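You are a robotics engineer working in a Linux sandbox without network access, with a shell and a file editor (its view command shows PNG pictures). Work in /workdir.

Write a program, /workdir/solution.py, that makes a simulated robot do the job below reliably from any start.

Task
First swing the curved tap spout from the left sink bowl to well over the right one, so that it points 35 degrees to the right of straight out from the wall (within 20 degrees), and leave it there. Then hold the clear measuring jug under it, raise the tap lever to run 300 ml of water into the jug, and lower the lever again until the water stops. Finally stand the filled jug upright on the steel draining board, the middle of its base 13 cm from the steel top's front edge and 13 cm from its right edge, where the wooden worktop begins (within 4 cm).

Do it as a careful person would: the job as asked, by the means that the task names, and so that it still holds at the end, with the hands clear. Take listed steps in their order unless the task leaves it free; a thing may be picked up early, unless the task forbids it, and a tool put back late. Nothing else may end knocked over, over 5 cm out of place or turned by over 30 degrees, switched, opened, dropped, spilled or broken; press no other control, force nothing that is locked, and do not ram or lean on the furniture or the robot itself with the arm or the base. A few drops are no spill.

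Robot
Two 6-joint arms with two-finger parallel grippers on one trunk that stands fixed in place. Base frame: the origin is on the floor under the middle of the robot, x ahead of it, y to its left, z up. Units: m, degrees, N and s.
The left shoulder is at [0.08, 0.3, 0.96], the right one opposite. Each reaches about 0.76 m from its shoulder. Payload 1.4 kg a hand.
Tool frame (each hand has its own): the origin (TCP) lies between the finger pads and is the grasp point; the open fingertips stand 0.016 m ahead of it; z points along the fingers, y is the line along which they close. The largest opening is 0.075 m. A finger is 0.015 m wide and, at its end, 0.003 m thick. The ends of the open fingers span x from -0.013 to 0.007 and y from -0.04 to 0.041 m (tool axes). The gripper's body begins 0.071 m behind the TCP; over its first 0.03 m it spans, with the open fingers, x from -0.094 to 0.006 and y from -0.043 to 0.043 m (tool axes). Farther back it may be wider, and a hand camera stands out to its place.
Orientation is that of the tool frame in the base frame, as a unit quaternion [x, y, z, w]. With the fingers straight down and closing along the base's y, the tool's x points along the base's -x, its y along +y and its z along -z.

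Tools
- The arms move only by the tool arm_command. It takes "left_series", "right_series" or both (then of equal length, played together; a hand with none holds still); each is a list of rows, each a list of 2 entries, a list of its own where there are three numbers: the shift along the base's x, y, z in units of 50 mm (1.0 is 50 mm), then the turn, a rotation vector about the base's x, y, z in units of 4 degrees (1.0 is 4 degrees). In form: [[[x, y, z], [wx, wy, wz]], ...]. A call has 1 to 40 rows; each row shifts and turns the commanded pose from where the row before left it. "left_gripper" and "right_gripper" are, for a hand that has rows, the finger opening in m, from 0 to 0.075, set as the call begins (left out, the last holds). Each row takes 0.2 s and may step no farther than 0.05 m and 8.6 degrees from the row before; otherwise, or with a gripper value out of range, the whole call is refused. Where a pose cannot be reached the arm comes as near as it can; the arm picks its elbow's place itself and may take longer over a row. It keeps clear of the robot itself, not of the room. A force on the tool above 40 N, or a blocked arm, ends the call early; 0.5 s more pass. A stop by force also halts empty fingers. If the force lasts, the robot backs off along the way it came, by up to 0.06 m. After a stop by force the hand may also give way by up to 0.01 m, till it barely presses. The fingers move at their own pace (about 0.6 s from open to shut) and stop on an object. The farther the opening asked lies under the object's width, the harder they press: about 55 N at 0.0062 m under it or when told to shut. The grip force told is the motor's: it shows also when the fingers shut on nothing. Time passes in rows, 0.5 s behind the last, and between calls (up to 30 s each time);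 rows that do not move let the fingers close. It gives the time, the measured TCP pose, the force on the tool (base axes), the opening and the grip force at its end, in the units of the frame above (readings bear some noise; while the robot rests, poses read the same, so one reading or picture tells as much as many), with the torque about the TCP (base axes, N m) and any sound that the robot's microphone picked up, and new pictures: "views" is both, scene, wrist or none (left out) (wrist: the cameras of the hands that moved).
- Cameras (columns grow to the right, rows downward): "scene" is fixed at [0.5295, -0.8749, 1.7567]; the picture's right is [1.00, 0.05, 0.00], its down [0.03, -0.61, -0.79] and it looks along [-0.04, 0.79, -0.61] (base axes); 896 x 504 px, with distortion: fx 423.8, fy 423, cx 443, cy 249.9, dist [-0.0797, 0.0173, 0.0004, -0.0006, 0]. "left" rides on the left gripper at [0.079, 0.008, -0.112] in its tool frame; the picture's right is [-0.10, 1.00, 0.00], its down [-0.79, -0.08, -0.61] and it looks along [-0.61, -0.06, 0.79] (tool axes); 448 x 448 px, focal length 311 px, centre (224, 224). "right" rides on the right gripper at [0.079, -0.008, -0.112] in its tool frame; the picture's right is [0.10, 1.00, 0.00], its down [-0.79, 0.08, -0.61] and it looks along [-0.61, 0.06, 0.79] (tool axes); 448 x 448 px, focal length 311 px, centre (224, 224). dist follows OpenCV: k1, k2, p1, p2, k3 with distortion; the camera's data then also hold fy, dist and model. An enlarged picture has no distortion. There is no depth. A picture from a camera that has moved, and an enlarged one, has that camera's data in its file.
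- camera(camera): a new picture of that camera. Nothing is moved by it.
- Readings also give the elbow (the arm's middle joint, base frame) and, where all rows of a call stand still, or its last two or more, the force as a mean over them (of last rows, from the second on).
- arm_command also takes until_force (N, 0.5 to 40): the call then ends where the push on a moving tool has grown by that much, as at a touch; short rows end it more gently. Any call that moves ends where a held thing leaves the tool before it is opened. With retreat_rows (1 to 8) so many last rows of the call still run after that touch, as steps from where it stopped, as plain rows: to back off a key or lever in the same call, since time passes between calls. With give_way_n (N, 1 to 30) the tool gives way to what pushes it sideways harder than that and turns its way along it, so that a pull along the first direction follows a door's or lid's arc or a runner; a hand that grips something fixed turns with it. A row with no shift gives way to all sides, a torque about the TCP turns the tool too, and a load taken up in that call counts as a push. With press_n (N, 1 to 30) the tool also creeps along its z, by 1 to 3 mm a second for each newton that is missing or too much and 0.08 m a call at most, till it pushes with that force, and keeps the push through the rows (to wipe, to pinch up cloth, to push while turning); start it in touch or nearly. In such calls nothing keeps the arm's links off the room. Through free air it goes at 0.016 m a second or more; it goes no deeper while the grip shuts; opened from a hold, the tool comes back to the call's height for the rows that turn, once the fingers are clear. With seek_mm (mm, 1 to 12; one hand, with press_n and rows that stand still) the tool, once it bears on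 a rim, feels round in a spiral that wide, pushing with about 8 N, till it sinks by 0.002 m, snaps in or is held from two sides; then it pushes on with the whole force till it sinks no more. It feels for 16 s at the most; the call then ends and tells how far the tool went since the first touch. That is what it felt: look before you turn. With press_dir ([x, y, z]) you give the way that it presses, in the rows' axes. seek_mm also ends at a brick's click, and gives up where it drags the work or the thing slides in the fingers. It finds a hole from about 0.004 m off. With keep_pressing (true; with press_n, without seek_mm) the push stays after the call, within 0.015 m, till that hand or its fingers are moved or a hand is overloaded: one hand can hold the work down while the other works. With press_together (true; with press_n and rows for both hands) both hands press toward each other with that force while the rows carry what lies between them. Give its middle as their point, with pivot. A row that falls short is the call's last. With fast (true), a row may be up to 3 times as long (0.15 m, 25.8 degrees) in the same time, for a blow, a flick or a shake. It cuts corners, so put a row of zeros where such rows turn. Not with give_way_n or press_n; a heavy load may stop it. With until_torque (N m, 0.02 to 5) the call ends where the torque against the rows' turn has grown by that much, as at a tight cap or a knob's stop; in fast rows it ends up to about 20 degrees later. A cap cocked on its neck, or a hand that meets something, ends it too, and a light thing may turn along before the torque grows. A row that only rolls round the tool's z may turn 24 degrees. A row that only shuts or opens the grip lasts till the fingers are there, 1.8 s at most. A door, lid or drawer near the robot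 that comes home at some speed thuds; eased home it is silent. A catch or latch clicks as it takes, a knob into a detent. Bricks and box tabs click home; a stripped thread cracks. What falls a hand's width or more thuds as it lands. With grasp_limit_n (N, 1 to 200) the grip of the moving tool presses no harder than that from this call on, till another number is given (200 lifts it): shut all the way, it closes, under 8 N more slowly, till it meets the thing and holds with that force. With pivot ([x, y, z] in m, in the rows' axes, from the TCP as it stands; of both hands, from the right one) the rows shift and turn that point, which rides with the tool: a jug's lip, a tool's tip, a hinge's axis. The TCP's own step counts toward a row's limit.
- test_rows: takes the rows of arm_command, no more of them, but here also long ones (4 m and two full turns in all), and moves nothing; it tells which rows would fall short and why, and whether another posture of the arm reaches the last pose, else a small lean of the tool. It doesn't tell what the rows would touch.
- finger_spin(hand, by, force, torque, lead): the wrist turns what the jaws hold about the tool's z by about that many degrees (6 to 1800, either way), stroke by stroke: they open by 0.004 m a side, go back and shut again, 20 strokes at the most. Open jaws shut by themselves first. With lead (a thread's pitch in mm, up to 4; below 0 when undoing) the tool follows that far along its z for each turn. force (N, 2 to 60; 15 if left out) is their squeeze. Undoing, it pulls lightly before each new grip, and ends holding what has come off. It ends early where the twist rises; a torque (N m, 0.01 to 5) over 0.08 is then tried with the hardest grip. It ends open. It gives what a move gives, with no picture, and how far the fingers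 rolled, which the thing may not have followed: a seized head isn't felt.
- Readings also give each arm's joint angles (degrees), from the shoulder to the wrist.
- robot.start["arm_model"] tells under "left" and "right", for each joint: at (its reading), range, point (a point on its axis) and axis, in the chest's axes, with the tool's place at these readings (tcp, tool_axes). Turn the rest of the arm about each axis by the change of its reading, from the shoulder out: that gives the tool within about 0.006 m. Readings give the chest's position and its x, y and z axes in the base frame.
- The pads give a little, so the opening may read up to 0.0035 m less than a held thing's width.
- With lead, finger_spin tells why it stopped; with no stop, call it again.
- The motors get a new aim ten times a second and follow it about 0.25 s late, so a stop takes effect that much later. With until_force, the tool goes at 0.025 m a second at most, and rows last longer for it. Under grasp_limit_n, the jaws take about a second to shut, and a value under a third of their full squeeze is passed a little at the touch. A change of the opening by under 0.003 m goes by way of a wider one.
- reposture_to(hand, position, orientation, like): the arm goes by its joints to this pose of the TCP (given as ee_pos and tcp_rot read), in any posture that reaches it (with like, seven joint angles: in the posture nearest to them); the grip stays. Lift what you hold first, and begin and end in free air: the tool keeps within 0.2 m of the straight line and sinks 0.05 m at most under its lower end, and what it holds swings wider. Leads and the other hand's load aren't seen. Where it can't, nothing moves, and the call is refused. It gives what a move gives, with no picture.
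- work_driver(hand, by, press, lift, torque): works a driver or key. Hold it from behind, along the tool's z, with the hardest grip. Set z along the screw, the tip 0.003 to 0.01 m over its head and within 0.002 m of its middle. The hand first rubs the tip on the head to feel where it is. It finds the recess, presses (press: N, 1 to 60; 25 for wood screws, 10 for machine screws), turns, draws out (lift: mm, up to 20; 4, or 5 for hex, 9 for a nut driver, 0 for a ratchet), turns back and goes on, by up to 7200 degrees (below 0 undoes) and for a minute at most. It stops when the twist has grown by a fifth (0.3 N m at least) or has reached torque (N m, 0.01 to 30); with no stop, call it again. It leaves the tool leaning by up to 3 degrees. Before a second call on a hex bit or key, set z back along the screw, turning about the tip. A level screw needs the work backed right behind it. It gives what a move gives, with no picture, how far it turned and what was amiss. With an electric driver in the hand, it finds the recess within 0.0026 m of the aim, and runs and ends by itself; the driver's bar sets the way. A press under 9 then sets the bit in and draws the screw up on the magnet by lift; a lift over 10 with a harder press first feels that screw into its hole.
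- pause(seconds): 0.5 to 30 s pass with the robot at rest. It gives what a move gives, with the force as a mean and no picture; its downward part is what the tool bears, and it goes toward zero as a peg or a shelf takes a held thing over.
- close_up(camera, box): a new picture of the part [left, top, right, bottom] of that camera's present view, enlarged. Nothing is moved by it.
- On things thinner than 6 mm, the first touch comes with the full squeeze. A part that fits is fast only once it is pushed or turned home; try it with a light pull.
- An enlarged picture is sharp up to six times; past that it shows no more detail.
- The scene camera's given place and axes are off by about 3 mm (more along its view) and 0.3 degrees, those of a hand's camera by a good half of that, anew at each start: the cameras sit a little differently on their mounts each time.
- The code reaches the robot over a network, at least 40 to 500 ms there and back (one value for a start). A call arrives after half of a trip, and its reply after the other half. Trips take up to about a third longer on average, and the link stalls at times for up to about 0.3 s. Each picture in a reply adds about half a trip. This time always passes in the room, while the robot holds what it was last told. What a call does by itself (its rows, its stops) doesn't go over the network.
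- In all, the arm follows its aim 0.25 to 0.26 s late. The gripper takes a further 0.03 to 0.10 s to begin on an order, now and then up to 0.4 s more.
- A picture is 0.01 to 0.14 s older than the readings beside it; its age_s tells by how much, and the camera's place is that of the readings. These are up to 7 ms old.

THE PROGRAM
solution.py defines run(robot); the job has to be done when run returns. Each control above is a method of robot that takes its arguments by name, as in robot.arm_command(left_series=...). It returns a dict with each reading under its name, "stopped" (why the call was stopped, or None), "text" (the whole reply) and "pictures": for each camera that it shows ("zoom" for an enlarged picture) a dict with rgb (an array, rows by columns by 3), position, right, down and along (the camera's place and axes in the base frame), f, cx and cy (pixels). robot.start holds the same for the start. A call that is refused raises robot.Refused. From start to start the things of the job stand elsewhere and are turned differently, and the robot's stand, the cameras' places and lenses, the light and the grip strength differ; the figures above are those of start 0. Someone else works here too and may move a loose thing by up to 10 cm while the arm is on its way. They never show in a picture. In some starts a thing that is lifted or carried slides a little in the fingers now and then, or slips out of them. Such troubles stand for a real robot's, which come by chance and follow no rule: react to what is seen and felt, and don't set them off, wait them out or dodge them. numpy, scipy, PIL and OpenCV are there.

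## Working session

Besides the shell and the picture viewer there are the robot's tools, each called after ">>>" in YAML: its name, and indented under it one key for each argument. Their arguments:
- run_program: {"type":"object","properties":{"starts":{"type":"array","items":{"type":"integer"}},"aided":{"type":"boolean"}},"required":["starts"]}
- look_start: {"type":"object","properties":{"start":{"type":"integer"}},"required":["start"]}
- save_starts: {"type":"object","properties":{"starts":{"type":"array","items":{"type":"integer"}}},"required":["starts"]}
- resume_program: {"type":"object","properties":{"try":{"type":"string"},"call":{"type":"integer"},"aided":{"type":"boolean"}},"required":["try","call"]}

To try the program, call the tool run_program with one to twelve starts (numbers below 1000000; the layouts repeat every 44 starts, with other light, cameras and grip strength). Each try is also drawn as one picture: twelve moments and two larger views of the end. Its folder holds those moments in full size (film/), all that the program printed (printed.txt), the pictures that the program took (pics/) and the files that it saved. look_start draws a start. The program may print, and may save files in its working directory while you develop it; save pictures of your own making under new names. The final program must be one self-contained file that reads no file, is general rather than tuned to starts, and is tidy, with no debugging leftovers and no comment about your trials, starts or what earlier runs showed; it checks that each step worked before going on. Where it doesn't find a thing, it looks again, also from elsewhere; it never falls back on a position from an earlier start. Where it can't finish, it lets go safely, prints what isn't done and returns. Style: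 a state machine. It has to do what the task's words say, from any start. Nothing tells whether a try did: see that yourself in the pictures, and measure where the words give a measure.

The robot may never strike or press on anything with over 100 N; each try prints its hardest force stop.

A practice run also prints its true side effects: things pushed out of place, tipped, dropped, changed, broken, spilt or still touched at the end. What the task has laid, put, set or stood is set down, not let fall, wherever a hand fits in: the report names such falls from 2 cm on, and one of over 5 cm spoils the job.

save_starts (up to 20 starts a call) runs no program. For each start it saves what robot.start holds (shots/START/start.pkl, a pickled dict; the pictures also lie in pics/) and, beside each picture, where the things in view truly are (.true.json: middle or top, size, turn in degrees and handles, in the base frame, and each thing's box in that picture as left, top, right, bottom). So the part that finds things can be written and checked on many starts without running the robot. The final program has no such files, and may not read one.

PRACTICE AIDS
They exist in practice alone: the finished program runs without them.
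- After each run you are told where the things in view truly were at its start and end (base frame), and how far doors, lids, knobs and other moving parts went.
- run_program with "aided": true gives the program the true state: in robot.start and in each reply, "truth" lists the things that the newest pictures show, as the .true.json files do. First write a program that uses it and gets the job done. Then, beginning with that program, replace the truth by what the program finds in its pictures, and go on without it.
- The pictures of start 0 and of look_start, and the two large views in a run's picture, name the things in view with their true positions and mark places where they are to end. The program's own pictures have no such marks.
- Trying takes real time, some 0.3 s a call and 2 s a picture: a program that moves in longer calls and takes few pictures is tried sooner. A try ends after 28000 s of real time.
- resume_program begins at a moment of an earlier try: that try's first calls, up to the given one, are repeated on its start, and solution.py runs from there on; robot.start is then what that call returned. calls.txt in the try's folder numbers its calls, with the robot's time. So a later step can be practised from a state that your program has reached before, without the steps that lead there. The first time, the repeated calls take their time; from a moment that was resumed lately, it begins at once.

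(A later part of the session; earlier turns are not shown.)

View /workdir/v/a.png

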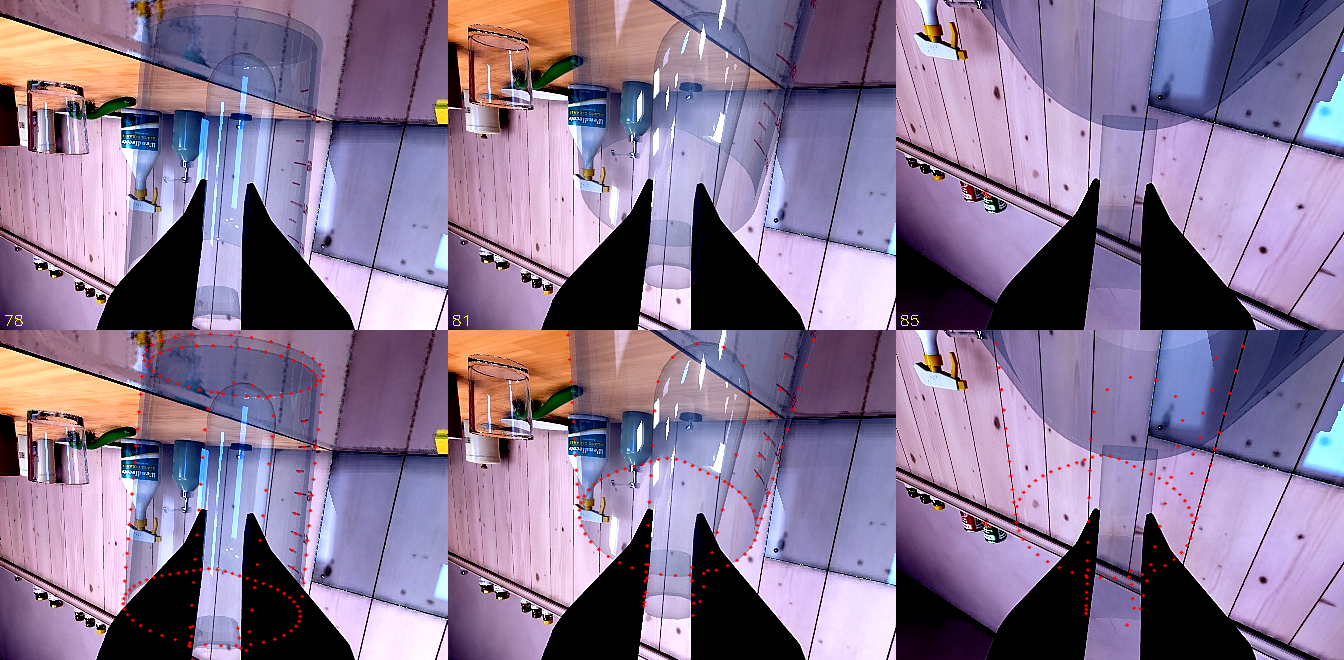

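```bash
cd /workdir && ls && wc -l src/*.py solution.py
```

```text
__pycache__
build.py
cs.sh
dev
ed.py
final.py
geo.py
job.py
job_v1.py
lg.sh
mont.py
pics
runs
seats.py
shots
sm.py
solution.py
src
src_v1
start0
t1.py
t10.py
t11.py
t12.py
t13.py
t14.py
t15.py
t16.py
t17.py
t18.py
t19.py
t2.py
t20.py
t21.py
t22.py
t23.py
t24.py
t25.py
t26.py
t27.py
t28.py
t29.py
t3.py
t30.py
t31.py
t32.py
t33.py
t34.py
t35.py
t36.py
t37.py
t38.py
t39.py
t4.py
t40.py
t41.py
t42.py
t43.py
t44.py
t45.py
t46.py
t47.py
t48.py
t49.py
t5.py
t50.py
t51.py
t52.py
t53.py
t54.py
t55.py
t56.py
t57.py
t58.py
t59.py
t6.py
t60.py
t61.py
t62.py
t63.py
t64.py
t65.py
t66.py
t67.py
t68.py
t69.py
t7.py
t70.py
t71.py
t72.py
t73.py
t74.py
t75.py
t76.py
t77.py
t8.py
t9.py
tab.py
v
    68 src/10_geometry.py
   257 src/20_arm.py
   437 src/30_vision.py
   594 src/40_job.py
  1342 solution.py
  2698 total
```

```bash
cd /workdir && cat src/40_job.py
```

```text
# ---------------------------------------------------------------- the job

GOAL = np.array([STEEL_FRONT + 0.13, STEEL_RIGHT + 0.13, BOARD_Z])
ROOMY_SPOT = np.array([-0.25, -0.5, BOARD_Z])  # here the arm can also hold its hand level
BOARD = (-0.48, -0.06), (-0.74, -0.34)
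SPOUT_ANGLE = 35.0
VOLUME = 300.0
JUG_WEIGHT = 1.8
HANDLE_GRIP = hand_pose([0.0645, 0.0, 0.081], 180, 22)
OVER_HANDLE = hand_pose([0.12, 0.0, 0.165], 180, 48)
LEVER_GRIP = LEVER_PIVOT + 0.056 * UP
CARRY_HEIGHT = 0.062  # a jug that tips a little in the fingers still clears the board
STREAM_ROOM = 0.048
LEVER_PLAY, LEVER_FLOW = 4.8, 0.68  # degrees that the soft wrist loses; ml a row for each degree beyond them
LEVER_SHUT = [-6, -6, -3]  # presses it lightly to its stop
SINK_SEEN, KITCHEN_SEEN, SPOUT_SEEN, JUG_SEEN, SEAT_SEEN = 0.12, 0.16, 0.12, 0.11, 0.1
MOST_VISITS = 15


class Job:
    """A state machine: each state does one step, checks it and returns the state that follows."""

    def __init__(self, robot):
        self.link = Link(robot)
        self.visits = Counter()
        self.spout = self.jug = None  # as last seen
        self.seat = None  # how the jug sits in the fingers, while they are shut on its handle
        self.on_lever = None  # the pose of the hand, while it is shut on the lever
        self.volume = 0.0  # ml, as last seen in the jug
        self.dosed = self.dosed_then = 0.0  # ml that the lever's strokes should have given: by now, and by that time
        self.misses = 0
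        self.stopped_arm = None
        self.tap_shut = True
        self.at_tap = self.jug_stood = self.giving_up = False

    def run(self):
        state = self.locate_sink
        while state:
            try:
                self.visits[state] += 1
                if self.visits[state] > MOST_VISITS:
                    raise Trouble(f"{state.__name__.replace('_', ' ')} was tried too often")
                state = state()
            except Stopped as stop:
                self.stopped_arm, state = stop.arm, self.recover
            except Trouble as trouble:
                print(f"Can't go on: {trouble}.")
                state = None if self.giving_up else self.give_up
        self.report()

    def report(self):
        steps = {"swinging the spout over the right bowl": self.spout_swung,
                 f"running {VOLUME:.0f} ml into the jug": self.level_known and abs(self.volume - VOLUME) < 25,
                 "shutting the tap": self.tap_shut,
                 "standing the jug at its place on the board": self.jug_stood}
        undone = [step for step, done in steps.items() if not done]
        print(f"Not done: {'; '.join(undone)}." if undone else "Done.", f"Water seen in the jug: {self.volume:.0f} ml.")

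    def note(self, *words):
        pass

    @property
    def spout_swung(self):
        return self.spout is not None and abs(self.spout - SPOUT_ANGLE) < 9

    @property
    def filled(self):
        return self.volume > VOLUME - 18

    @property
    def level_known(self):
        return self.dosed == self.dosed_then

    @property
    def gain(self):
        """How much water has run for each ml dosed."""
        return (self.volume + 30) / (self.dosed_then + 30)

    @property
    def likely_volume(self):
        return self.volume + self.gain * (self.dosed - self.dosed_then)

    @property
    def weight(self):
        return JUG_WEIGHT + 0.00981 * self.likely_volume

    @property
    def holding(self):
        arm = self.jug_arm
        return self.seat is not None and 0.012 < arm.gap < 0.026 and arm.reading("finger_force") > 3 * LIGHT_SQUEEZE

    @property
    def has_lever(self):
        return 0.005 < self.tap_arm.gap < 0.014

    @property
    def well_held(self):
        """Whether the jug has slid so little in the fingers that the hand's camera still sees its base."""
        return self.holding and self.seat[2] + 0.002 * self.seat[4] > -0.022

    @property
    def in_bowl(self):
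        return self.stream_offset() < 0.18

    @property
    def held(self):
        """The jug's pose in the tool frame."""
        return HANDLE_GRIP.inverse() @ nudge(self.seat, HANDLE_MIDDLE)

    # ---- looking

    def look(self, arm, first=False):
        """A picture of the hand's camera. The kitchen in it tells the arm where its hand truly is."""
        view, hand, clear = arm.view(), arm.pose, not (arm is self.jug_arm and self.holding)
        kitchen, quality = find_kitchen(view, hand.p, *((0.015, 3.5, 3) if first else (0.005, 0.8, 0)))
        if quality < KITCHEN_SEEN + 0.05 and clear and not first:
            wide, wide_quality = find_kitchen(view, hand.p, 0.015, 3.5, 3)
            if wide_quality > quality + 0.03:
                kitchen, quality = wide, wide_quality
        view.placed = quality > KITCHEN_SEEN
        if view.placed:
            arm.learn(kitchen.inverse() @ hand, clear)
            view.camera = arm.pose @ hand.inverse() @ view.camera
        self.note("look", arm.side, round(quality, 2), (1000 * (arm.pose.p - hand.p)).round(), turn_between(hand, arm.pose).round(1), *([arm.offsets[3:].round(1)] if first else []))
        return view

    def scene_view(self, points):
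        picture = self.link.call("close_up", camera="scene", box=self.scene.box(points))["pictures"]["zoom"]
        return View(picture, self.to_sink)

    def see_jug(self, reach):
        """Looks for the standing jug where it was last seen and within reach of there. Tells how far it has moved."""
        whole, (x, y, _) = self.look(self.jug_arm), self.jug.p
        beaker = find_beaker(whole, (x - reach, x + reach), (y - reach, y + reach), self.likely_volume)
        view = self.jug_arm.view(whole.box(beaker.place(JUG_BOUNDS)))
        jug, quality = find_jug(view, beaker, self.jug, self.likely_volume)
        self.note("see jug", round(quality, 2), jug.p.round(3), round(azimuth_of(jug.R[:, 0])))
        if quality < JUG_SEEN:
            return np.inf
        moved = np.linalg.norm(jug.place(HANDLE_MIDDLE) - self.jug.place(HANDLE_MIDDLE))
        self.jug = upright([*jug.place(0.07 * UP)[:2], BOARD_Z], azimuth_of(jug.R[:, 0]))
        return moved

    def see_seat(self, view):
        """Measures anew how the jug sits in the fingers."""
        seat, quality = fit_seat(view, self.jug_arm.pose @ HANDLE_GRIP.inverse(), self.seat, self.likely_volume)
        self.note("seat", round(quality, 2), (seat * [1000, 1000, 1000, 1, 1, 1]).round(1))
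        if quality > SEAT_SEEN:
            self.seat = seat
        return quality > SEAT_SEEN

    def see_held_jug(self):
        return self.see_seat(self.look(self.jug_arm))

    def see_water(self):
        """Measures the water in the held jug, once it has come to rest. Tells whether it was seen."""
        arm, (least, most) = self.jug_arm, self.volume + np.array([0.6, 1.4]) * (self.dosed - self.dosed_then)
        for least, margin, clear_enough in (least, 30, 0.32), (self.volume, 100, 0.4):
            self.link.call("pause", seconds=1.5)
            whole = arm.view()
            if not (self.see_seat(whole) and self.well_held):
                continue
            view = arm.view(whole.box((arm.pose @ self.held).place(np.r_[ring(0.06, -0.004), ring(0.06, 0.07)])))
            self.see_seat(view)
            volume, clearness = find_volume(view, arm.pose @ self.held, max(least - margin, 30), most + margin)
            self.note("water", volume, round(clearness, 2), "expected", round(self.likely_volume))
            if clearness > clear_enough:
                self.volume, self.dosed_then = volume, self.dosed
                return True
        return False

    # ---- planning

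    def rest_pose(self, arm, azimuth=0.0, dip=35.0):
        return hand_pose(arm.mount + 0.33 * heading(azimuth) + 0.2 * UP, azimuth, dip)

    def out_of_sight_pose(self, rank):
        """A resting pose of the jug's arm that leaves the scene camera a clear view of the board."""
        arm, board = self.jug_arm, np.array([np.mean(BOARD[0]), np.mean(BOARD[1]), 1.0])
        sight = board + np.outer(np.linspace(0, 1, 30), self.scene.camera.p - board)

        def clearance(pose):
            return min(np.linalg.norm(sight - pose.place([0, 0, z]), axis=1).min() for z in (0, -0.2))

        poses = [self.rest_pose(arm, azimuth) for azimuth in (40, 0, -35, -70)]
        return sorted(poses, key=clearance, reverse=True)[rank]

    def outlet(self, angle, z):
        return z * UP - SPOUT_REACH * heading(angle)

    def handle_ease(self, jug):
        arm, grip = self.jug_arm, jug @ HANDLE_GRIP
        off_worktop = grip.place(-TCP_FROM_WRIST)[1] - (STEEL_RIGHT - 0.09)
        return min(arm.ease(grip), arm.ease(jug @ OVER_HANDLE), 400 * off_worktop, 70 - abs(arm.joints(grip)[4]))

    def over_rim(self, pinch):
        return pinch.shifted(0.06 * UP - 0.05 * heading(azimuth_of(pinch.R[:, 2])))

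    def plan_turn(self, jug):
        """A pinch on the rim, and where to stand the jug with it so that its handle faces the arm, or more nearly."""
        arm, places = self.jug_arm, []
        for x, y, off in product((-0.33, -0.27, -0.21), (-0.45, -0.53), range(-110, 111, 10)):
            spot = np.array([x, y, BOARD_Z])
            place = upright(spot, arm.bearing(spot) + 180 + off)
            ease = self.handle_ease(place)
            places.append((min(ease, 20) if ease > 12 else -abs(off) / 4, place))
        places.sort(key=lambda entry: -entry[0])
        best, best_score = None, -np.inf
        for dip, side, at in product((50, 40, 32), (1, -1), [*range(50, 141, 15), *range(-50, -141, -15)]):
            pinch = hand_pose(0.057 * heading(at) + 0.132 * UP, at + 90 * side, dip)

            def room(where):
                return min(arm.ease(where @ pinch), arm.ease(self.over_rim(where @ pinch)))

            if room(jug) < 4:
                continue
            for merit, place in places:
                turn = azimuth_of((place @ pinch).R[:, 2]) - azimuth_of((jug @ pinch).R[:, 2])
                score = merit + 0.3 * dip - 0.03 * abs(turn) - 15 * np.linalg.norm(place.p - jug.p)
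                if score > best_score and room(place) >= 4:
                    best, best_score = (pinch, place, turn), score
        if best is None:
            raise Trouble("the jug stands out of reach")
        return best

    def least_lean(self, weight):
        """How far the jug has to lean away from the hand, for the soft wrist to lift the weight without stalling
        and for the hand's camera to stay off the board."""
        return np.clip(16 * (weight - 4.1), -10, 20) - 0.6 * min(self.seat[4], 0)

    def lifted(self, spot, azimuth, height=CARRY_HEIGHT):
        """The held jug at that height over the spot, with its handle toward the azimuth."""
        jug = upright([*spot[:2], BOARD_Z + height], azimuth)
        lean = max(self.least_lean(self.weight if height > 0 else 0.0), 0)
        return jug.turned(-lean * jug.R[:, 1], jug.place(-JUG_RADIUS * AHEAD))

    def over_bowl(self):
        spot = self.outlet(self.spout, 0.0)
        bearing = self.jug_arm.bearing(spot)
        return self.lifted(spot - 0.135 * heading(bearing), bearing + 180).shifted(0.003 * self.weight * UP)

    def under_spout(self):
        """The jug under the spout's mouth. Where the arm is short, it is held lower, leaning back and off centre."""
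        arm, spot = self.jug_arm, self.outlet(self.spout, 0.915) - 0.006 * LEFT
        bearing = arm.bearing(spot)
        for short in np.arange(0, 0.041, 0.002):
            jug = upright(spot - short * heading(bearing) - min(short, 0.025) * UP, bearing + 180)
            lean = max(min(500 * (0.016 - short), 0), self.least_lean(self.weight))
            jug = jug.turned(lean * heading(bearing + 90), jug.p + JUG_HEIGHT * UP)
            if arm.ease(jug @ self.held.inverse()) > 1:
                break
        return jug

    def stream_offset(self):
        """How far from the middle of the jug's mouth the water would fall."""
        mouth = (self.jug_arm.pose @ self.held).place(JUG_HEIGHT * UP)
        return np.hypot(*(mouth - self.outlet(self.spout, 0.0))[:2])

    def at_lever(self, back=0.0, up=0.0):
        """The fingers round the lever. Where the arm is short, they point up a little and take it nearer their tips."""
        arm, bearing = self.tap_arm, self.tap_arm.bearing(LEVER_GRIP)
        for part in np.linspace(0, 1, 11):
            grip = hand_pose(LEVER_GRIP, bearing, 2 - 12 * min(1.4 * part, 1))
            grip = grip.shifted((0.005 - 0.013 * part) * grip.R[:, 2])
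            if arm.ease(grip) > 1:
                break
        return grip.shifted(-back * heading(bearing) + up * UP)

    # ---- states: getting ready

    def locate_sink(self):
        picture = self.link.call("camera", camera="scene")["pictures"]["scene"]
        sink, quality = find_sink(View(picture, NO_CHANGE))
        self.note("sink", round(quality, 2), sink.p.round(3))
        if quality < SINK_SEEN:
            return self.locate_sink
        self.to_sink = sink.inverse()
        self.scene = View(picture, self.to_sink)
        middle = np.array([-0.2, -0.2, BOARD_Z])
        self.tap_arm, self.jug_arm = (Arm(self.link, side, sink.place(middle) - middle) for side in ("left", "right"))
        return self.place_hands

    def place_hands(self):
        """Raises each hand to face the tap and finds out where it truly is."""
        for arm in self.tap_arm, self.jug_arm:
            if arm.pose.p[2] < 1.0:
                arm.glide(hand_pose([*arm.pose.p[:2], 1.02], arm.bearing(arm.pose.p), 65))
            for more, dip in (0, 35), (-12, 27), (12, 42), (0, 20):
                arm.swing(self.rest_pose(arm, 0.6 * arm.bearing(0 * UP) + more, dip), grip=WIDE_OPEN)
                if self.look(arm, first=True).placed:
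                    break
            else:
                raise Trouble(f"the {arm.side} camera doesn't show the kitchen")
        if self.tap_arm.shortfall(self.at_lever()) > 0.025:
            raise Trouble("the lever is far out of the free hand's reach")
        return self.check_spout

    # ---- states: the spout

    def check_spout(self):
        arm, retries = self.tap_arm, self.visits[self.check_spout] - self.visits[self.swing_spout] - 1
        bearing = arm.bearing(0 * UP) + (0, 8, -8)[retries % 3]
        arm.swing(hand_pose(1.15 * UP - 0.31 * heading(bearing), bearing, -5))
        view = self.look(arm)
        angle, rise, quality = find_spout(view)
        self.note("spout", round(angle, 1), round(quality, 2), round(1000 * rise))
        if abs(rise) > 0.012:
            return self.place_hands
        if quality < SPOUT_SEEN or not view.placed:
            return self.check_spout
        self.spout = angle
        return self.seek_jug if self.spout_swung else self.swing_spout

    def swing_spout(self):
        """Puts the open fingers astride the spout's mouth and pushes it round."""
        arm, way = self.tap_arm, np.sign(SPOUT_ANGLE - self.spout)

        def astride(angle, pushing=0.0, back=0.0):
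            outlet = self.outlet(angle, 1.176)
            bearing = arm.bearing(outlet)
            pose = hand_pose(outlet, bearing + np.clip(angle - bearing, -10, 20), -10)
            return pose.shifted(pose.R @ [0, -0.026 * way * pushing, 0.01 - back])

        first, last = self.spout, SPOUT_ANGLE + 2.5 * way
        arm.glide(astride(first, back=0.09))
        self.look(arm)
        arm.glide(astride(first))
        arm.glide(astride(first, 1))
        arm.move(lambda t: astride(first + t * (last - first), 1), 0.015)
        arm.glide(astride(SPOUT_ANGLE))
        arm.glide(astride(SPOUT_ANGLE, back=0.1))
        return self.check_spout

    # ---- states: getting hold of the jug

    def seek_jug(self):
        """Looks over the whole board with the scene camera; if that fails twice, part by part with the hand's."""
        if self.misses < 2:
            self.jug_arm.swing(self.out_of_sight_pose(self.misses), grip=WIDE_OPEN)
            view = self.scene_view(np.r_[grid(*BOARD, BOARD_Z), grid(*BOARD, BOARD_Z + JUG_HEIGHT)])
            self.jug = find_beaker(view, *BOARD, self.likely_volume)
            self.note("scene jug", self.jug.p.round(3))
        elif self.misses < 6:
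            quarters = grid(*(np.interp([0.25, 0.75], [0, 1], ends) for ends in BOARD), BOARD_Z)
            self.jug = upright(quarters[self.misses - 2], 0)
        else:
            raise Trouble("the jug isn't to be seen on the board")
        return self.inspect_jug

    def inspect_jug(self):
        """Looks at the jug from close by, where it was last seen, and decides what to do with it."""
        arm, spot = self.jug_arm, self.jug.p
        bearing, distance = arm.bearing(spot), np.hypot(*(spot - arm.mount)[:2])
        above = (arm.mount + max(distance - 0.16, 0.22) * heading(bearing)) * [1, 1, 0] + 1.13 * UP
        arm.swing(hand_pose(above, bearing, 55), grip=WIDE_OPEN)
        if self.see_jug(0.12) == np.inf:
            self.misses += 1
            return self.seek_jug
        self.misses = 0
        if np.linalg.norm(self.jug.p - spot) > 0.04:
            return self.inspect_jug
        self.jug_stood = self.filled and np.linalg.norm(self.jug.p - GOAL) < 0.025
        if self.jug_stood or self.giving_up:
            return self.clear_hands
        return self.take_jug if self.handle_ease(self.jug) > 6 else self.turn_jug

    def turn_jug(self):
        """Pinches the rim and turns the jug so that its handle can be reached."""
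        arm = self.jug_arm
        pinch, place, turn = self.plan_turn(self.jug)
        self.note("turn", round(turn), place.p, round(azimuth_of(place.R[:, 0])), "dip", round(np.degrees(np.arcsin(-pinch.R[2, 2]))))
        turn_from = azimuth_of(self.jug.R[:, 0])
        arm.swing(self.over_rim(self.jug @ pinch), grip=0.055)
        if self.see_jug(0.05) > 0.025:
            return self.inspect_jug
        jug, azimuth = self.jug, azimuth_of(self.jug.R[:, 0])
        turn += wrap(turn_from - azimuth)

        def lifted(t):
            return upright(jug.p + t * (place.p - jug.p) + 0.018 * UP, azimuth + t * turn) @ pinch

        arm.glide((jug @ pinch).shifted(0.04 * UP))
        arm.glide(jug @ pinch, 0.015)
        arm.settle(jug @ pinch)
        arm.set_grip(0.0)
        if 0.002 < arm.gap < 0.01:
            arm.load = self.weight, pinch.inverse().place(0.07 * UP)
            arm.glide(lifted(0), 0.01)
            arm.move(lifted, 0.025)
            arm.load = None
            arm.glide(place @ pinch, 0.008)
            self.jug = place
        arm.set_grip(0.045)
        arm.glide(arm.pose.shifted(0.08 * UP), 0.015)
        return self.inspect_jug

    def take_jug(self):
        """Takes the handle deep between the fingers, so that their tips brace the jug's wall, and lifts it."""
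        arm = self.jug_arm
        arm.swing(self.jug @ OVER_HANDLE, grip=WIDE_OPEN)
        if self.see_jug(0.05) > 0.015:
            return self.inspect_jug
        arm.glide(self.jug @ HANDLE_GRIP, 0.018)
        arm.settle(self.jug @ HANDLE_GRIP)
        arm.set_grip(0.0)
        off = HANDLE_GRIP @ arm.pose.inverse() @ self.jug
        rise, tip = off.place(HANDLE_MIDDLE)[2] - HANDLE_MIDDLE[2], turn_between(NO_CHANGE, off)[1]
        self.seat = np.array([-0.0045, 0.0, rise, 0.0, tip, 0.0])
        if not (self.holding and self.see_held_jug()):
            return self.let_go
        jug = arm.pose @ self.held
        self.carry(self.lifted(jug.p, azimuth_of(jug.R[:, 0])), 0.01, 0.01)
        if not self.level_known:
            self.see_water()
        return self.stand_jug if self.filled else self.hold_under_spout

    def carry(self, jug, step=0.02, within=None, via=None):
        """Takes the held jug to that pose and checks that it is still in the fingers."""
        arm, grip = self.jug_arm, self.held.inverse()
        arm.load = self.weight, self.held.place(0.05 * UP)
        if via:
            arm.sweep(via @ grip, jug @ grip, step)
        else:
            arm.glide(jug @ grip, step)
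        if within:
            arm.settle(jug @ grip, within)
        if not self.holding:
            raise Stopped(arm)

    def let_go(self):
        """Opens the hand and draws it back from the handle."""
        arm = self.jug_arm
        jug = arm.pose @ self.held
        self.jug = upright([*jug.p[:2], BOARD_Z], azimuth_of(jug.R[:, 0]))
        arm.load = self.seat = None
        arm.set_grip(WIDE_OPEN)
        arm.glide(self.jug @ OVER_HANDLE, 0.018)
        return self.inspect_jug

    # ---- states: filling

    def hold_under_spout(self):
        """Takes the jug over the bowl and on under the spout. If it has slid, it is stood down to be taken anew."""
        for tries in range(5):
            if not (self.see_held_jug() and self.well_held):
                return self.stand_jug
            miss = np.linalg.norm((self.jug_arm.pose @ self.held).p - self.under_spout().p)
            self.note("under", (1000 * miss).round(), self.stream_offset())
            if (miss < 0.005 + 0.002 * tries or self.dosed) and self.stream_offset() < STREAM_ROOM - 0.005:
                return self.grip_lever
            if self.in_bowl:
                self.carry(self.under_spout(), 0.012, 0.004)
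            else:
                self.carry(self.over_bowl())
        raise Trouble("the jug can't be held under the spout")

    def grip_lever(self):
        """Shuts the fingers on the lever, but not with their very tips: it could slip out with the water running."""
        arm = self.tap_arm
        if not self.at_tap:
            arm.swing(self.at_lever(0.24, 0.08), grip=0.05)
            self.at_tap = True
            for back, up in (0.16, 0.04), (0.07, 0.01):
                arm.glide(self.at_lever(back, up))
                self.look(arm)
        arm.glide(self.at_lever(), 0.012)
        self.look(arm)
        arm.settle(self.at_lever())
        self.note("pin", (1000 * arm.pose.inverse().place(LEVER_GRIP)).round(1))
        if arm.pose.inverse().place(LEVER_GRIP)[2] > FINGERTIPS - 0.004:
            raise Trouble("the fingertips don't get round the lever")
        arm.set_grip(0.0)
        if not self.has_lever:
            return self.leave_lever
        self.on_lever = arm.aim
        return self.fill if self.tap_shut else self.leave_lever

    def lever_rows(self, *angles):
        """The hand's roll about the lever's pivot now and after each row, and the water (ml) that a row gives there."""
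        rolls = [-turn_between(self.on_lever, self.tap_arm.aim) @ AHEAD]
        for angle in angles:
            rolls += [*np.linspace(rolls[-1], angle, int(abs(angle - rolls[-1]) / 7.2) + 2)[1:]]
        return rolls, LEVER_FLOW * np.maximum(np.array(rolls) - LEVER_PLAY, 0)

    def turn_lever(self, *angles):
        """Rolls the hand, and the lever with it, through the angles in one call, and counts the water given."""
        arm, (rolls, flows), began = self.tap_arm, self.lever_rows(*angles), self.link.readings["t"]
        self.dosed, self.tap_shut = self.dosed + flows[1:].sum(), False
        arm.follow([arm.order_for(self.on_lever.turned(-roll * AHEAD, LEVER_PIVOT)) for roll in rolls[1:]])
        self.tap_shut = rolls[-1] < 0 and self.has_lever
        self.dosed += flows[0] * ((self.link.readings["t"] - began) / ROW_TIME - len(rolls[1:]))

    def fill(self):
        """Reads the level and runs the water in a burst that falls a little short of what is missing."""
        if not self.level_known:
            self.see_water()
        missing = VOLUME - self.volume
        ready = self.level_known and self.well_held and self.stream_offset() < STREAM_ROOM
        if missing < 7 or self.giving_up or not ready:
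            return self.leave_lever
        if self.dosed > 2.5 * VOLUME:
            raise Trouble("the water in the jug doesn't rise as it should")
        if self.dosed == 0:
            self.turn_lever(22, 22)
            self.turn_lever(*LEVER_SHUT)
        else:
            dose = min(130, missing - 2) / self.gain
            bursts = [[16 if dose > 30 else 12] * rows + LEVER_SHUT for rows in range(2, 25)]
            self.turn_lever(*min(bursts, key=lambda burst: abs(self.lever_rows(*burst)[1].sum() - dose)))
        self.note("dosed", round(self.dosed), round(self.gain, 2))
        self.jug_arm.load = self.weight, self.held.place(0.05 * UP)
        return self.fill if self.tap_shut else self.leave_lever

    def leave_lever(self):
        """Lets go of the shut lever and checks that the water has stopped."""
        arm = self.tap_arm
        if self.on_lever and self.has_lever:
            self.turn_lever(*LEVER_SHUT)
        self.on_lever = None
        arm.set_grip(0.05)
        if not self.tap_shut:
            return self.grip_lever
        arm.glide(self.at_lever(0.07, 0.01), 0.012)
        arm.glide(self.at_lever(0.24, 0.08))
        self.at_tap = False
        if not self.holding:
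            return self.let_go
        before, was_known = self.volume, self.level_known
        if self.dosed and self.see_water() and was_known:
            self.tap_shut = self.volume < before + 12
        if not self.tap_shut:
            return self.grip_lever
        arm.swing(self.rest_pose(arm, 10))
        return self.stand_jug if self.filled or self.giving_up or not self.level_known else self.hold_under_spout

    # ---- states: standing the jug

    def stand_jug(self):
        """Carries the jug to its place (if it hangs askew, to a roomier one) and lowers it until the board bears it.

        The grip is eased for the last of the way, so that the handle can turn in it until the base lies flat."""
        self.see_held_jug()
        arm, tip = self.jug_arm, self.seat[4]
        spot = GOAL if tip > -17 else ROOMY_SPOT
        azimuth = max((arm.bearing(spot) + 180 + off for off in (-22, -28, 22, 28)),
                      key=lambda azimuth: min(self.handle_ease(upright(spot, azimuth)), 15))
        self.carry(self.lifted(spot, azimuth), via=self.over_bowl() if self.in_bowl else None)
        seen = self.see_held_jug() or self.see_held_jug()
        if abs(self.seat[4] - tip) > 8:
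            return self.stand_jug
        self.carry(self.lifted(spot, azimuth, 0.02), 0.01, 0.008 if seen else None)
        arm.load = None
        arm.glide(self.lifted(spot, azimuth, -0.002) @ self.held.inverse(), 0.005)
        arm.set_grip(0.0, LIGHT_SQUEEZE)
        self.seat[4] = 0.0
        arm.glide(upright(spot, azimuth) @ self.held.inverse(), 0.012)
        return self.let_go

    def clear_hands(self):
        self.jug_arm.swing(self.rest_pose(self.jug_arm, 10))
        return None

    # ---- states: when something has gone wrong

    def recover(self):
        """After a move that ended early: gets the hand clear and picks the job up again."""
        arm = self.stopped_arm
        if self.at_tap:
            return self.leave_lever
        if arm is self.tap_arm and self.seat is None:
            arm.glide(arm.pose.shifted(-0.08 * arm.pose.R[:, 2]), 0.012)
            return self.check_spout
        if self.holding:
            return self.stand_jug if self.filled or self.giving_up else self.hold_under_spout
        if self.seat is not None:
            return self.let_go
        arm.load = None
        arm.set_grip(0.045)
        arm.glide(arm.pose.shifted(max(1.11 - arm.pose.p[2], 0.02) * UP), 0.012)
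        return self.seek_jug if self.spout_swung else self.place_hands

    def give_up(self):
        """Shuts the tap and stands the jug down, if the hands have them."""
        self.giving_up = True
        self.visits.clear()
        if self.at_tap:
            return self.leave_lever
        return self.stand_jug if self.holding else None


def run(robot):
    Job(robot).run()
```

```bash
cd /workdir && cat src/10_geometry.py src/20_arm.py
```

```text
"""Swings the spout over the right bowl, runs 300 ml into the measuring jug and stands it on the draining board."""
from collections import Counter, namedtuple
from itertools import pairwise, product

import cv2
import numpy as np
from scipy.ndimage import gaussian_filter1d, maximum_filter1d
from scipy.spatial.transform import Rotation

# ---------------------------------------------------------------- geometry (m, degrees)

UP = np.array([0.0, 0.0, 1.0])


class Pose(namedtuple("Pose", "p R")):
    """A place p and axes R (as columns)."""

    def __matmul__(self, other):
        return Pose(self.p + self.R @ other.p, self.R @ other.R)

    def inverse(self):
        return Pose(-self.R.T @ self.p, self.R.T)

    def place(self, points):
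        return np.asarray(points) @ self.R.T + self.p

    def shifted(self, shift):
        return Pose(self.p + shift, self.R)

    def turned(self, rotation_vector, about):
        turn = rotation(rotation_vector)
        return Pose(about + turn @ (self.p - about), turn @ self.R)

    def towards(self, other, part):
        return Pose(self.p + part * (other.p - self.p), rotation(part * turn_between(self, other)) @ self.R)


def rotation(vector):
    return Rotation.from_rotvec(np.radians(vector)).as_matrix()


def turn_between(a, b):
    return np.degrees(Rotation.from_matrix(b.R @ a.R.T).as_rotvec())


def heading(azimuth):
    return np.array([np.cos(np.radians(azimuth)), np.sin(np.radians(azimuth)), 0.0])


def azimuth_of(vector):
    return np.degrees(np.arctan2(vector[1], vector[0]))


def wrap(angle):
    return (angle + 180) % 360 - 180


def upright(position, azimuth):
    return Pose(np.asarray(position, float), rotation(azimuth * UP))


def hand_pose(position, azimuth, dip):
    """Fingers pointing along the azimuth and dip degrees down, closing level, with the hand's camera below them."""
    z = heading(azimuth) * np.cos(np.radians(dip)) - UP * np.sin(np.radians(dip))
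    y = heading(azimuth + 90)
    return Pose(np.asarray(position, float), np.c_[np.cross(y, z), y, z])


# ---------------------------------------------------------------- the arms

MOUNT = {"left": np.array([0.06, 0.3, 0.96]), "right": np.array([0.06, -0.3, 0.96])}
SHOULDER, UPPER_ARM, FOREARM, WRIST, ELBOW_BEND = 0.02, 0.264, 0.2522, 0.074, 13.74
TCP_FROM_WRIST = np.array([0.0438, 0.0, 0.1664])
JOINT_LOW = np.array([-148.0, -60.0, 20.0, -88.0, -88.0, -118.0])
JOINT_HIGH = np.array([148.0, 118.0, 170.0, 88.0, 88.0, 118.0])
JOINT_STIFFNESS = np.array([80.0, 80.0, 80.0, 10.0, 10.0, 10.0])  # N m per radian
LEAST_BEND = 13.0  # a straighter elbow can't be steered
FIRST_DOUBT, DRIFT = np.repeat([0.5, 3.0, 0.007], 3), np.repeat([0.15, 0.3, 0.0015], 3)  # arm, wrist, mount
WIDE_OPEN = 0.075
FULL_SQUEEZE, LIGHT_SQUEEZE = 200, 4  # N
FINGERTIPS = 0.016  # ahead of the TCP
ROW_TIME = 0.2
FINGER = np.array([[0.008, 0, 0.017], [0.008, 0.004, 0.017], [-0.013, 0, 0.017], [0.007, 0.026, -0.056],
                   [0.007, 0, -0.07], [0.007, 0.026, -0.07], [-0.09, 0, -0.07]])
GRIPPER_FACE = np.array([[0.007, y, z] for y in (-0.1, 0.1) for z in (-0.062, -0.12)])


def joints_for(pose, least_bend=0.0):
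    """The joint angles for a pose that is given from the arm's mount; beyond reach, those of the stretched arm."""
    wrist = pose.place(-TCP_FROM_WRIST)
    yaw = azimuth_of(wrist)
    out, side, z = heading(yaw), heading(yaw + 90), pose.R[:, 2]
    lean = np.arctan2(z @ out, z[2]) % (2 * np.pi)
    r, h = wrist @ out - WRIST * np.sin(lean) - SHOULDER, wrist[2] - WRIST * np.cos(lean)
    cosine = (r * r + h * h - UPPER_ARM**2 - FOREARM**2) / (2 * UPPER_ARM * FOREARM)
    bend = np.arccos(np.clip(cosine, -1, np.cos(np.radians(least_bend))))
    lift = np.degrees(np.arctan2(r, h) - np.arctan2(FOREARM * np.sin(bend), UPPER_ARM + FOREARM * np.cos(bend)))
    elbow = np.degrees(bend) + ELBOW_BEND
    x = out * np.cos(lean) - UP * np.sin(lean)
    roll = np.degrees(np.arctan2(pose.R[:, 0] @ np.cross(z, x), pose.R[:, 0] @ x))
    return np.array([yaw, lift, elbow, wrap(np.degrees(lean) - lift - elbow), np.degrees(np.arcsin(z @ side)), roll])


def chain(q):
    """The tool's pose from the arm's mount, and a row for each joint: how a radian of it shifts and turns the tool."""
    out, side = heading(q[0]), heading(q[0] + 90)
    leans = np.radians([q[1], q[1] + q[2] - ELBOW_BEND, q[1] + q[2] + q[3]])
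    links = np.outer(np.sin(leans), out) + np.outer(np.cos(leans), UP)
    points = np.cumsum([0 * UP, SHOULDER * out, *(links.T * [UPPER_ARM, FOREARM, WRIST]).T, 0 * UP], axis=0)
    x = np.cross(side, links[2])
    R = np.c_[x, side, links[2]] @ rotation([-q[4], 0, 0]) @ rotation([0, 0, q[5]])
    tool, axes = Pose(points[-1] + R @ TCP_FROM_WRIST, R), np.array([UP, side, side, side, -x, R[:, 2]])
    return tool, np.c_[np.cross(axes, tool.p - points), axes]


HOME = np.array([0.0, 5.0, 87.0, 88.0, 0.0, 0.0])  # straight ahead, with the fingers down
HOME_MOTION = chain(HOME)[1][:, :3]


class Trouble(Exception):
    """A step that can't be done."""


class Stopped(Exception):
    """A move of that arm ended early."""

    def __init__(self, arm):
        self.arm = arm


class Link:
    """The robot, with its newest readings."""

    def __init__(self, robot):
        self.robot, self.readings, self.arms = robot, robot.start, []

    def call(self, control, **arguments):
        try:
            reply = getattr(self.robot, control)(**arguments)
        except self.robot.Refused as refusal:
            raise Trouble(f"{control} was refused: {refusal}") from refusal
        if "left_ee_pos" in reply:
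            self.readings = reply
        return reply


class Arm:
    """One arm. Its poses are those that the hand truly has in the sink's frame, as far as its camera has shown."""

    def __init__(self, link, side, sink):
        self.link, self.side = link, side
        link.arms.append(self)
        self.mount = MOUNT[side] - sink
        self.offsets = np.zeros(6)  # of the joints, from their readings
        self.doubt = np.diag(FIRST_DOUBT**2)  # the covariance of offsets and mount
        self.load = None  # a weight (N) and its centre in the tool frame
        self.told = self.read_joints

    def reading(self, name):
        return self.link.readings[f"{self.side}_{name}"]

    @property
    def gap(self):
        return self.reading("finger_gap")

    @property
    def read_pose(self):
        return Pose(np.array(self.reading("ee_pos")), Rotation.from_quat(self.reading("tcp_rot")).as_matrix())

    @property
    def read_joints(self):
        return joints_for(self.read_pose.shifted(-MOUNT[self.side]))

    @property
    def pose(self):
        return self.pose_at(self.read_joints)

    @property
    def aim(self):
        """Where the hand would be if its joints had no friction."""
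        return self.pose_at(self.told + self.sag(self.told + self.sag(self.told)))

    def error(self, q):
        """The true joint angles less the readings q: the offsets, and what undoes the shift that they give at home."""
        motion, shift = chain(q)[1], self.offsets @ HOME_MOTION
        return self.offsets - np.linalg.solve(motion @ motion.T + 0.015**2 * np.eye(6), motion[:, :3] @ shift)

    def pose_at(self, q):
        return chain(q + self.error(q))[0].shifted(self.mount)

    def least_bend(self, pose):
        """The straightest that the elbow truly gets on the way to this pose; its error grows as the arm stretches."""
        out = pose.place(-TCP_FROM_WRIST) - self.mount
        shift = np.radians(self.offsets) @ HOME_MOTION @ out / np.linalg.norm(out)
        bends = np.radians(np.arange(LEAST_BEND, 40))
        return np.degrees(bends + max(shift, 0) / 0.129 * bends / (bends**2 + 0.143**2)).min()

    def joints(self, pose):
        """The readings at which the hand is at this pose, or as near it as the arm reaches."""
        q = true = joints_for(pose.shifted(-self.mount), self.least_bend(pose))
        for _ in range(10):
            q = true - self.error(q)
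        return q

    def shortfall(self, pose):
        return np.linalg.norm(self.pose_at(self.joints(pose)).p - pose.p)

    def sag(self, q):
        """How far the load bends the soft joints."""
        if self.load is None:
            return np.zeros(6)
        (tool, motion), (weight, centre) = chain(q + self.error(q)), self.load
        return np.degrees(motion @ np.r_[-weight * UP, np.cross(tool.R @ centre, -weight * UP)] / JOINT_STIFFNESS)

    def order_for(self, pose):
        q = self.joints(pose)
        return q - self.sag(q)

    def bearing(self, point):
        return azimuth_of(point - self.mount)

    def ease(self, pose):
        """How far inside its range the arm is at this pose, in degrees; below zero it can't be reached."""
        true, wrist = joints_for(pose.shifted(-self.mount)), pose.place(-TCP_FROM_WRIST) - self.mount
        q = np.array([true, true - self.error(true)])
        return min((q - JOINT_LOW).min(), (JOINT_HIGH - q).min(), true[2] - ELBOW_BEND - self.least_bend(pose),
                   400 * (np.hypot(*wrist[:2]) - 0.13))

    def learn(self, seen, clearly):
        """A Kalman step for the offsets and the mount: the hand was seen at this pose, by things about 0.3 m ahead."""
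        def miss_with(state):
            self.offsets, self.mount = state[:6], state[6:]
            pose = self.pose
            return np.r_[seen.p - pose.p, turn_between(pose, seen)]

        doubt, blur = self.doubt + np.diag(DRIFT**2), np.diag(np.repeat([0.0012, 0.2], 3) * (1 if clearly else 2))
        blur[:3, 3:] = np.cross(seen.R @ [-0.09, 0.0, 0.29], np.radians(blur[3:, 3:])).T
        state = before = np.r_[self.offsets, self.mount]
        for _ in range(3):
            slope = np.stack([miss_with(state) - miss_with(state + d) for d in 1e-4 * np.eye(9)], -1) / 1e-4
            miss = miss_with(state) + slope @ (state - before)
            if miss @ np.linalg.solve(slope @ doubt @ slope.T + blur @ blur.T, miss) > 40:
                doubt = doubt + np.diag(FIRST_DOUBT**2) if clearly else doubt / 4
            gain = doubt @ slope.T @ np.linalg.inv(slope @ doubt @ slope.T + blur @ blur.T)
            state = before + gain @ miss
        self.offsets, self.mount, self.doubt = state[:6], state[6:], doubt - gain @ slope @ doubt

    def follow(self, orders, grip=None, squeeze=FULL_SQUEEZE):
        """Plays the joint angles as rows, with more between them where a step is too long."""
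        options, path = {} if grip is None else {f"{self.side}_gripper": grip, "grasp_limit_n": squeeze}, [self.told]
        for order in np.clip(orders, JOINT_LOW, JOINT_HIGH):
            a, b = chain(path[-1])[0], chain(order)[0]
            extra = max(np.linalg.norm(b.p - a.p) / 0.047, np.linalg.norm(turn_between(a, b)) / 8.2)
            path += [*np.linspace(path[-1], order, int(extra) + 2)[1:]]
        for first in range(0, len(path) - 1, 40):
            part = path[first:first + 41]
            poses = [chain(q)[0] for q in part]
            rows = [[((b.p - a.p) / 0.05).tolist(), (turn_between(a, b) / 4).tolist()] for a, b in pairwise(poses)]
            reply = self.link.call("arm_command", **{f"{self.side}_series": rows}, **options)
            self.told = part[-1]
            if reply["stopped"] or any("out of reach" in name for name in reply):
                for arm in self.link.arms if reply["stopped"] else [self]:
                    arm.told = arm.read_joints - arm.sag(arm.read_joints)
                raise Stopped(self)

    def trace(self, order_at, step, **options):
        """Follows the joint angles order_at(0..1) from where the arm was told to be, at about step m a row.

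        Where the joints' errors change much it goes slower, since they change at a limited pace."""
        lag = self.told - order_at(0.0)
        path = np.clip([order_at(t) + (1 - t) * lag for t in np.linspace(0, 1, 61)], JOINT_LOW, JOINT_HIGH)
        poses = [chain(q)[0] for q in path]
        ways = [max(np.linalg.norm(b.p - a.p), 0.006 * np.linalg.norm(turn_between(a, b))) for a, b in pairwise(poses)]
        turns, slips = (np.abs(np.diff(angles, axis=0)).max(1) for angles in (path, [self.error(q) for q in path]))
        along = np.r_[0, np.cumsum(np.max([ways, 0.005 * turns, step / 0.8 * slips], axis=0))]
        times = np.linspace(0, 1, int(1.3 * along[-1] / step) + 3)[1:]
        eased = along[-1] * (times - 0.3 * np.sin(2 * np.pi * times) / (2 * np.pi))
        self.follow(np.stack([np.interp(eased, along, joint) for joint in path.T], -1), **options)

    def move(self, pose_at, step, **options):
        self.trace(lambda t: self.order_for(pose_at(t)), step, **options)

    def glide(self, pose, step=0.025, **options):
        """Takes the tool to the pose along a straight line."""
        start = self.aim
        self.move(lambda t: start.towards(pose, t), step, **options)

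    def swing(self, pose, step=0.035, **options):
        """Takes the empty hand to the pose through free air, with all joints turning evenly."""
        self.trace(lambda t, end=self.order_for(pose): end, step, **options)
        if np.linalg.norm(chain(self.told)[0].p - chain(self.read_joints)[0].p) > 0.012:
            self.told = self.read_joints  # a stop has shifted the commanded pose

    def sweep(self, via, pose, step):
        """Swings to via and glides on to the pose in one go: a loaded arm sags too far to halt at full stretch."""
        start, middle = self.told, self.order_for(via)

        def order_at(t):
            return start + 3 * t * (middle - start) if t < 1 / 3 else self.order_for(via.towards(pose, 1.5 * t - 0.5))

        self.trace(order_at, step)

    def settle(self, pose, within=0.004):
        """Asks for more until the tool, which friction holds back, is at the pose."""
        for _ in range(3):
            if not within < np.linalg.norm(self.pose_at(self.joints(pose)).p - self.pose.p) < 0.06:
                break
            order = self.told + self.joints(pose) - self.read_joints
            order = joints_for(chain(order)[0], LEAST_BEND - 3)
            self.trace(lambda t: order, 0.02)

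    def set_grip(self, opening, squeeze=FULL_SQUEEZE):
        self.follow([self.told] * 3, opening, squeeze)

    def view(self, box=None):
        """A new picture of the hand's camera, or of a part of it, with the hand itself left out."""
        if box is None:
            picture = self.link.call("camera", camera=self.side)["pictures"][self.side]
        else:
            picture = self.link.call("close_up", camera=self.side, box=box)["pictures"]["zoom"]
        view, hand = View(picture, self.pose @ self.read_pose.inverse()), self.pose
        for side in 1, -1:
            view.hide(hand.place((FINGER + [0, self.gap / 2, 0]) * [1, side, 1]))
        view.hide(hand.place(GRIPPER_FACE))
        return view
```

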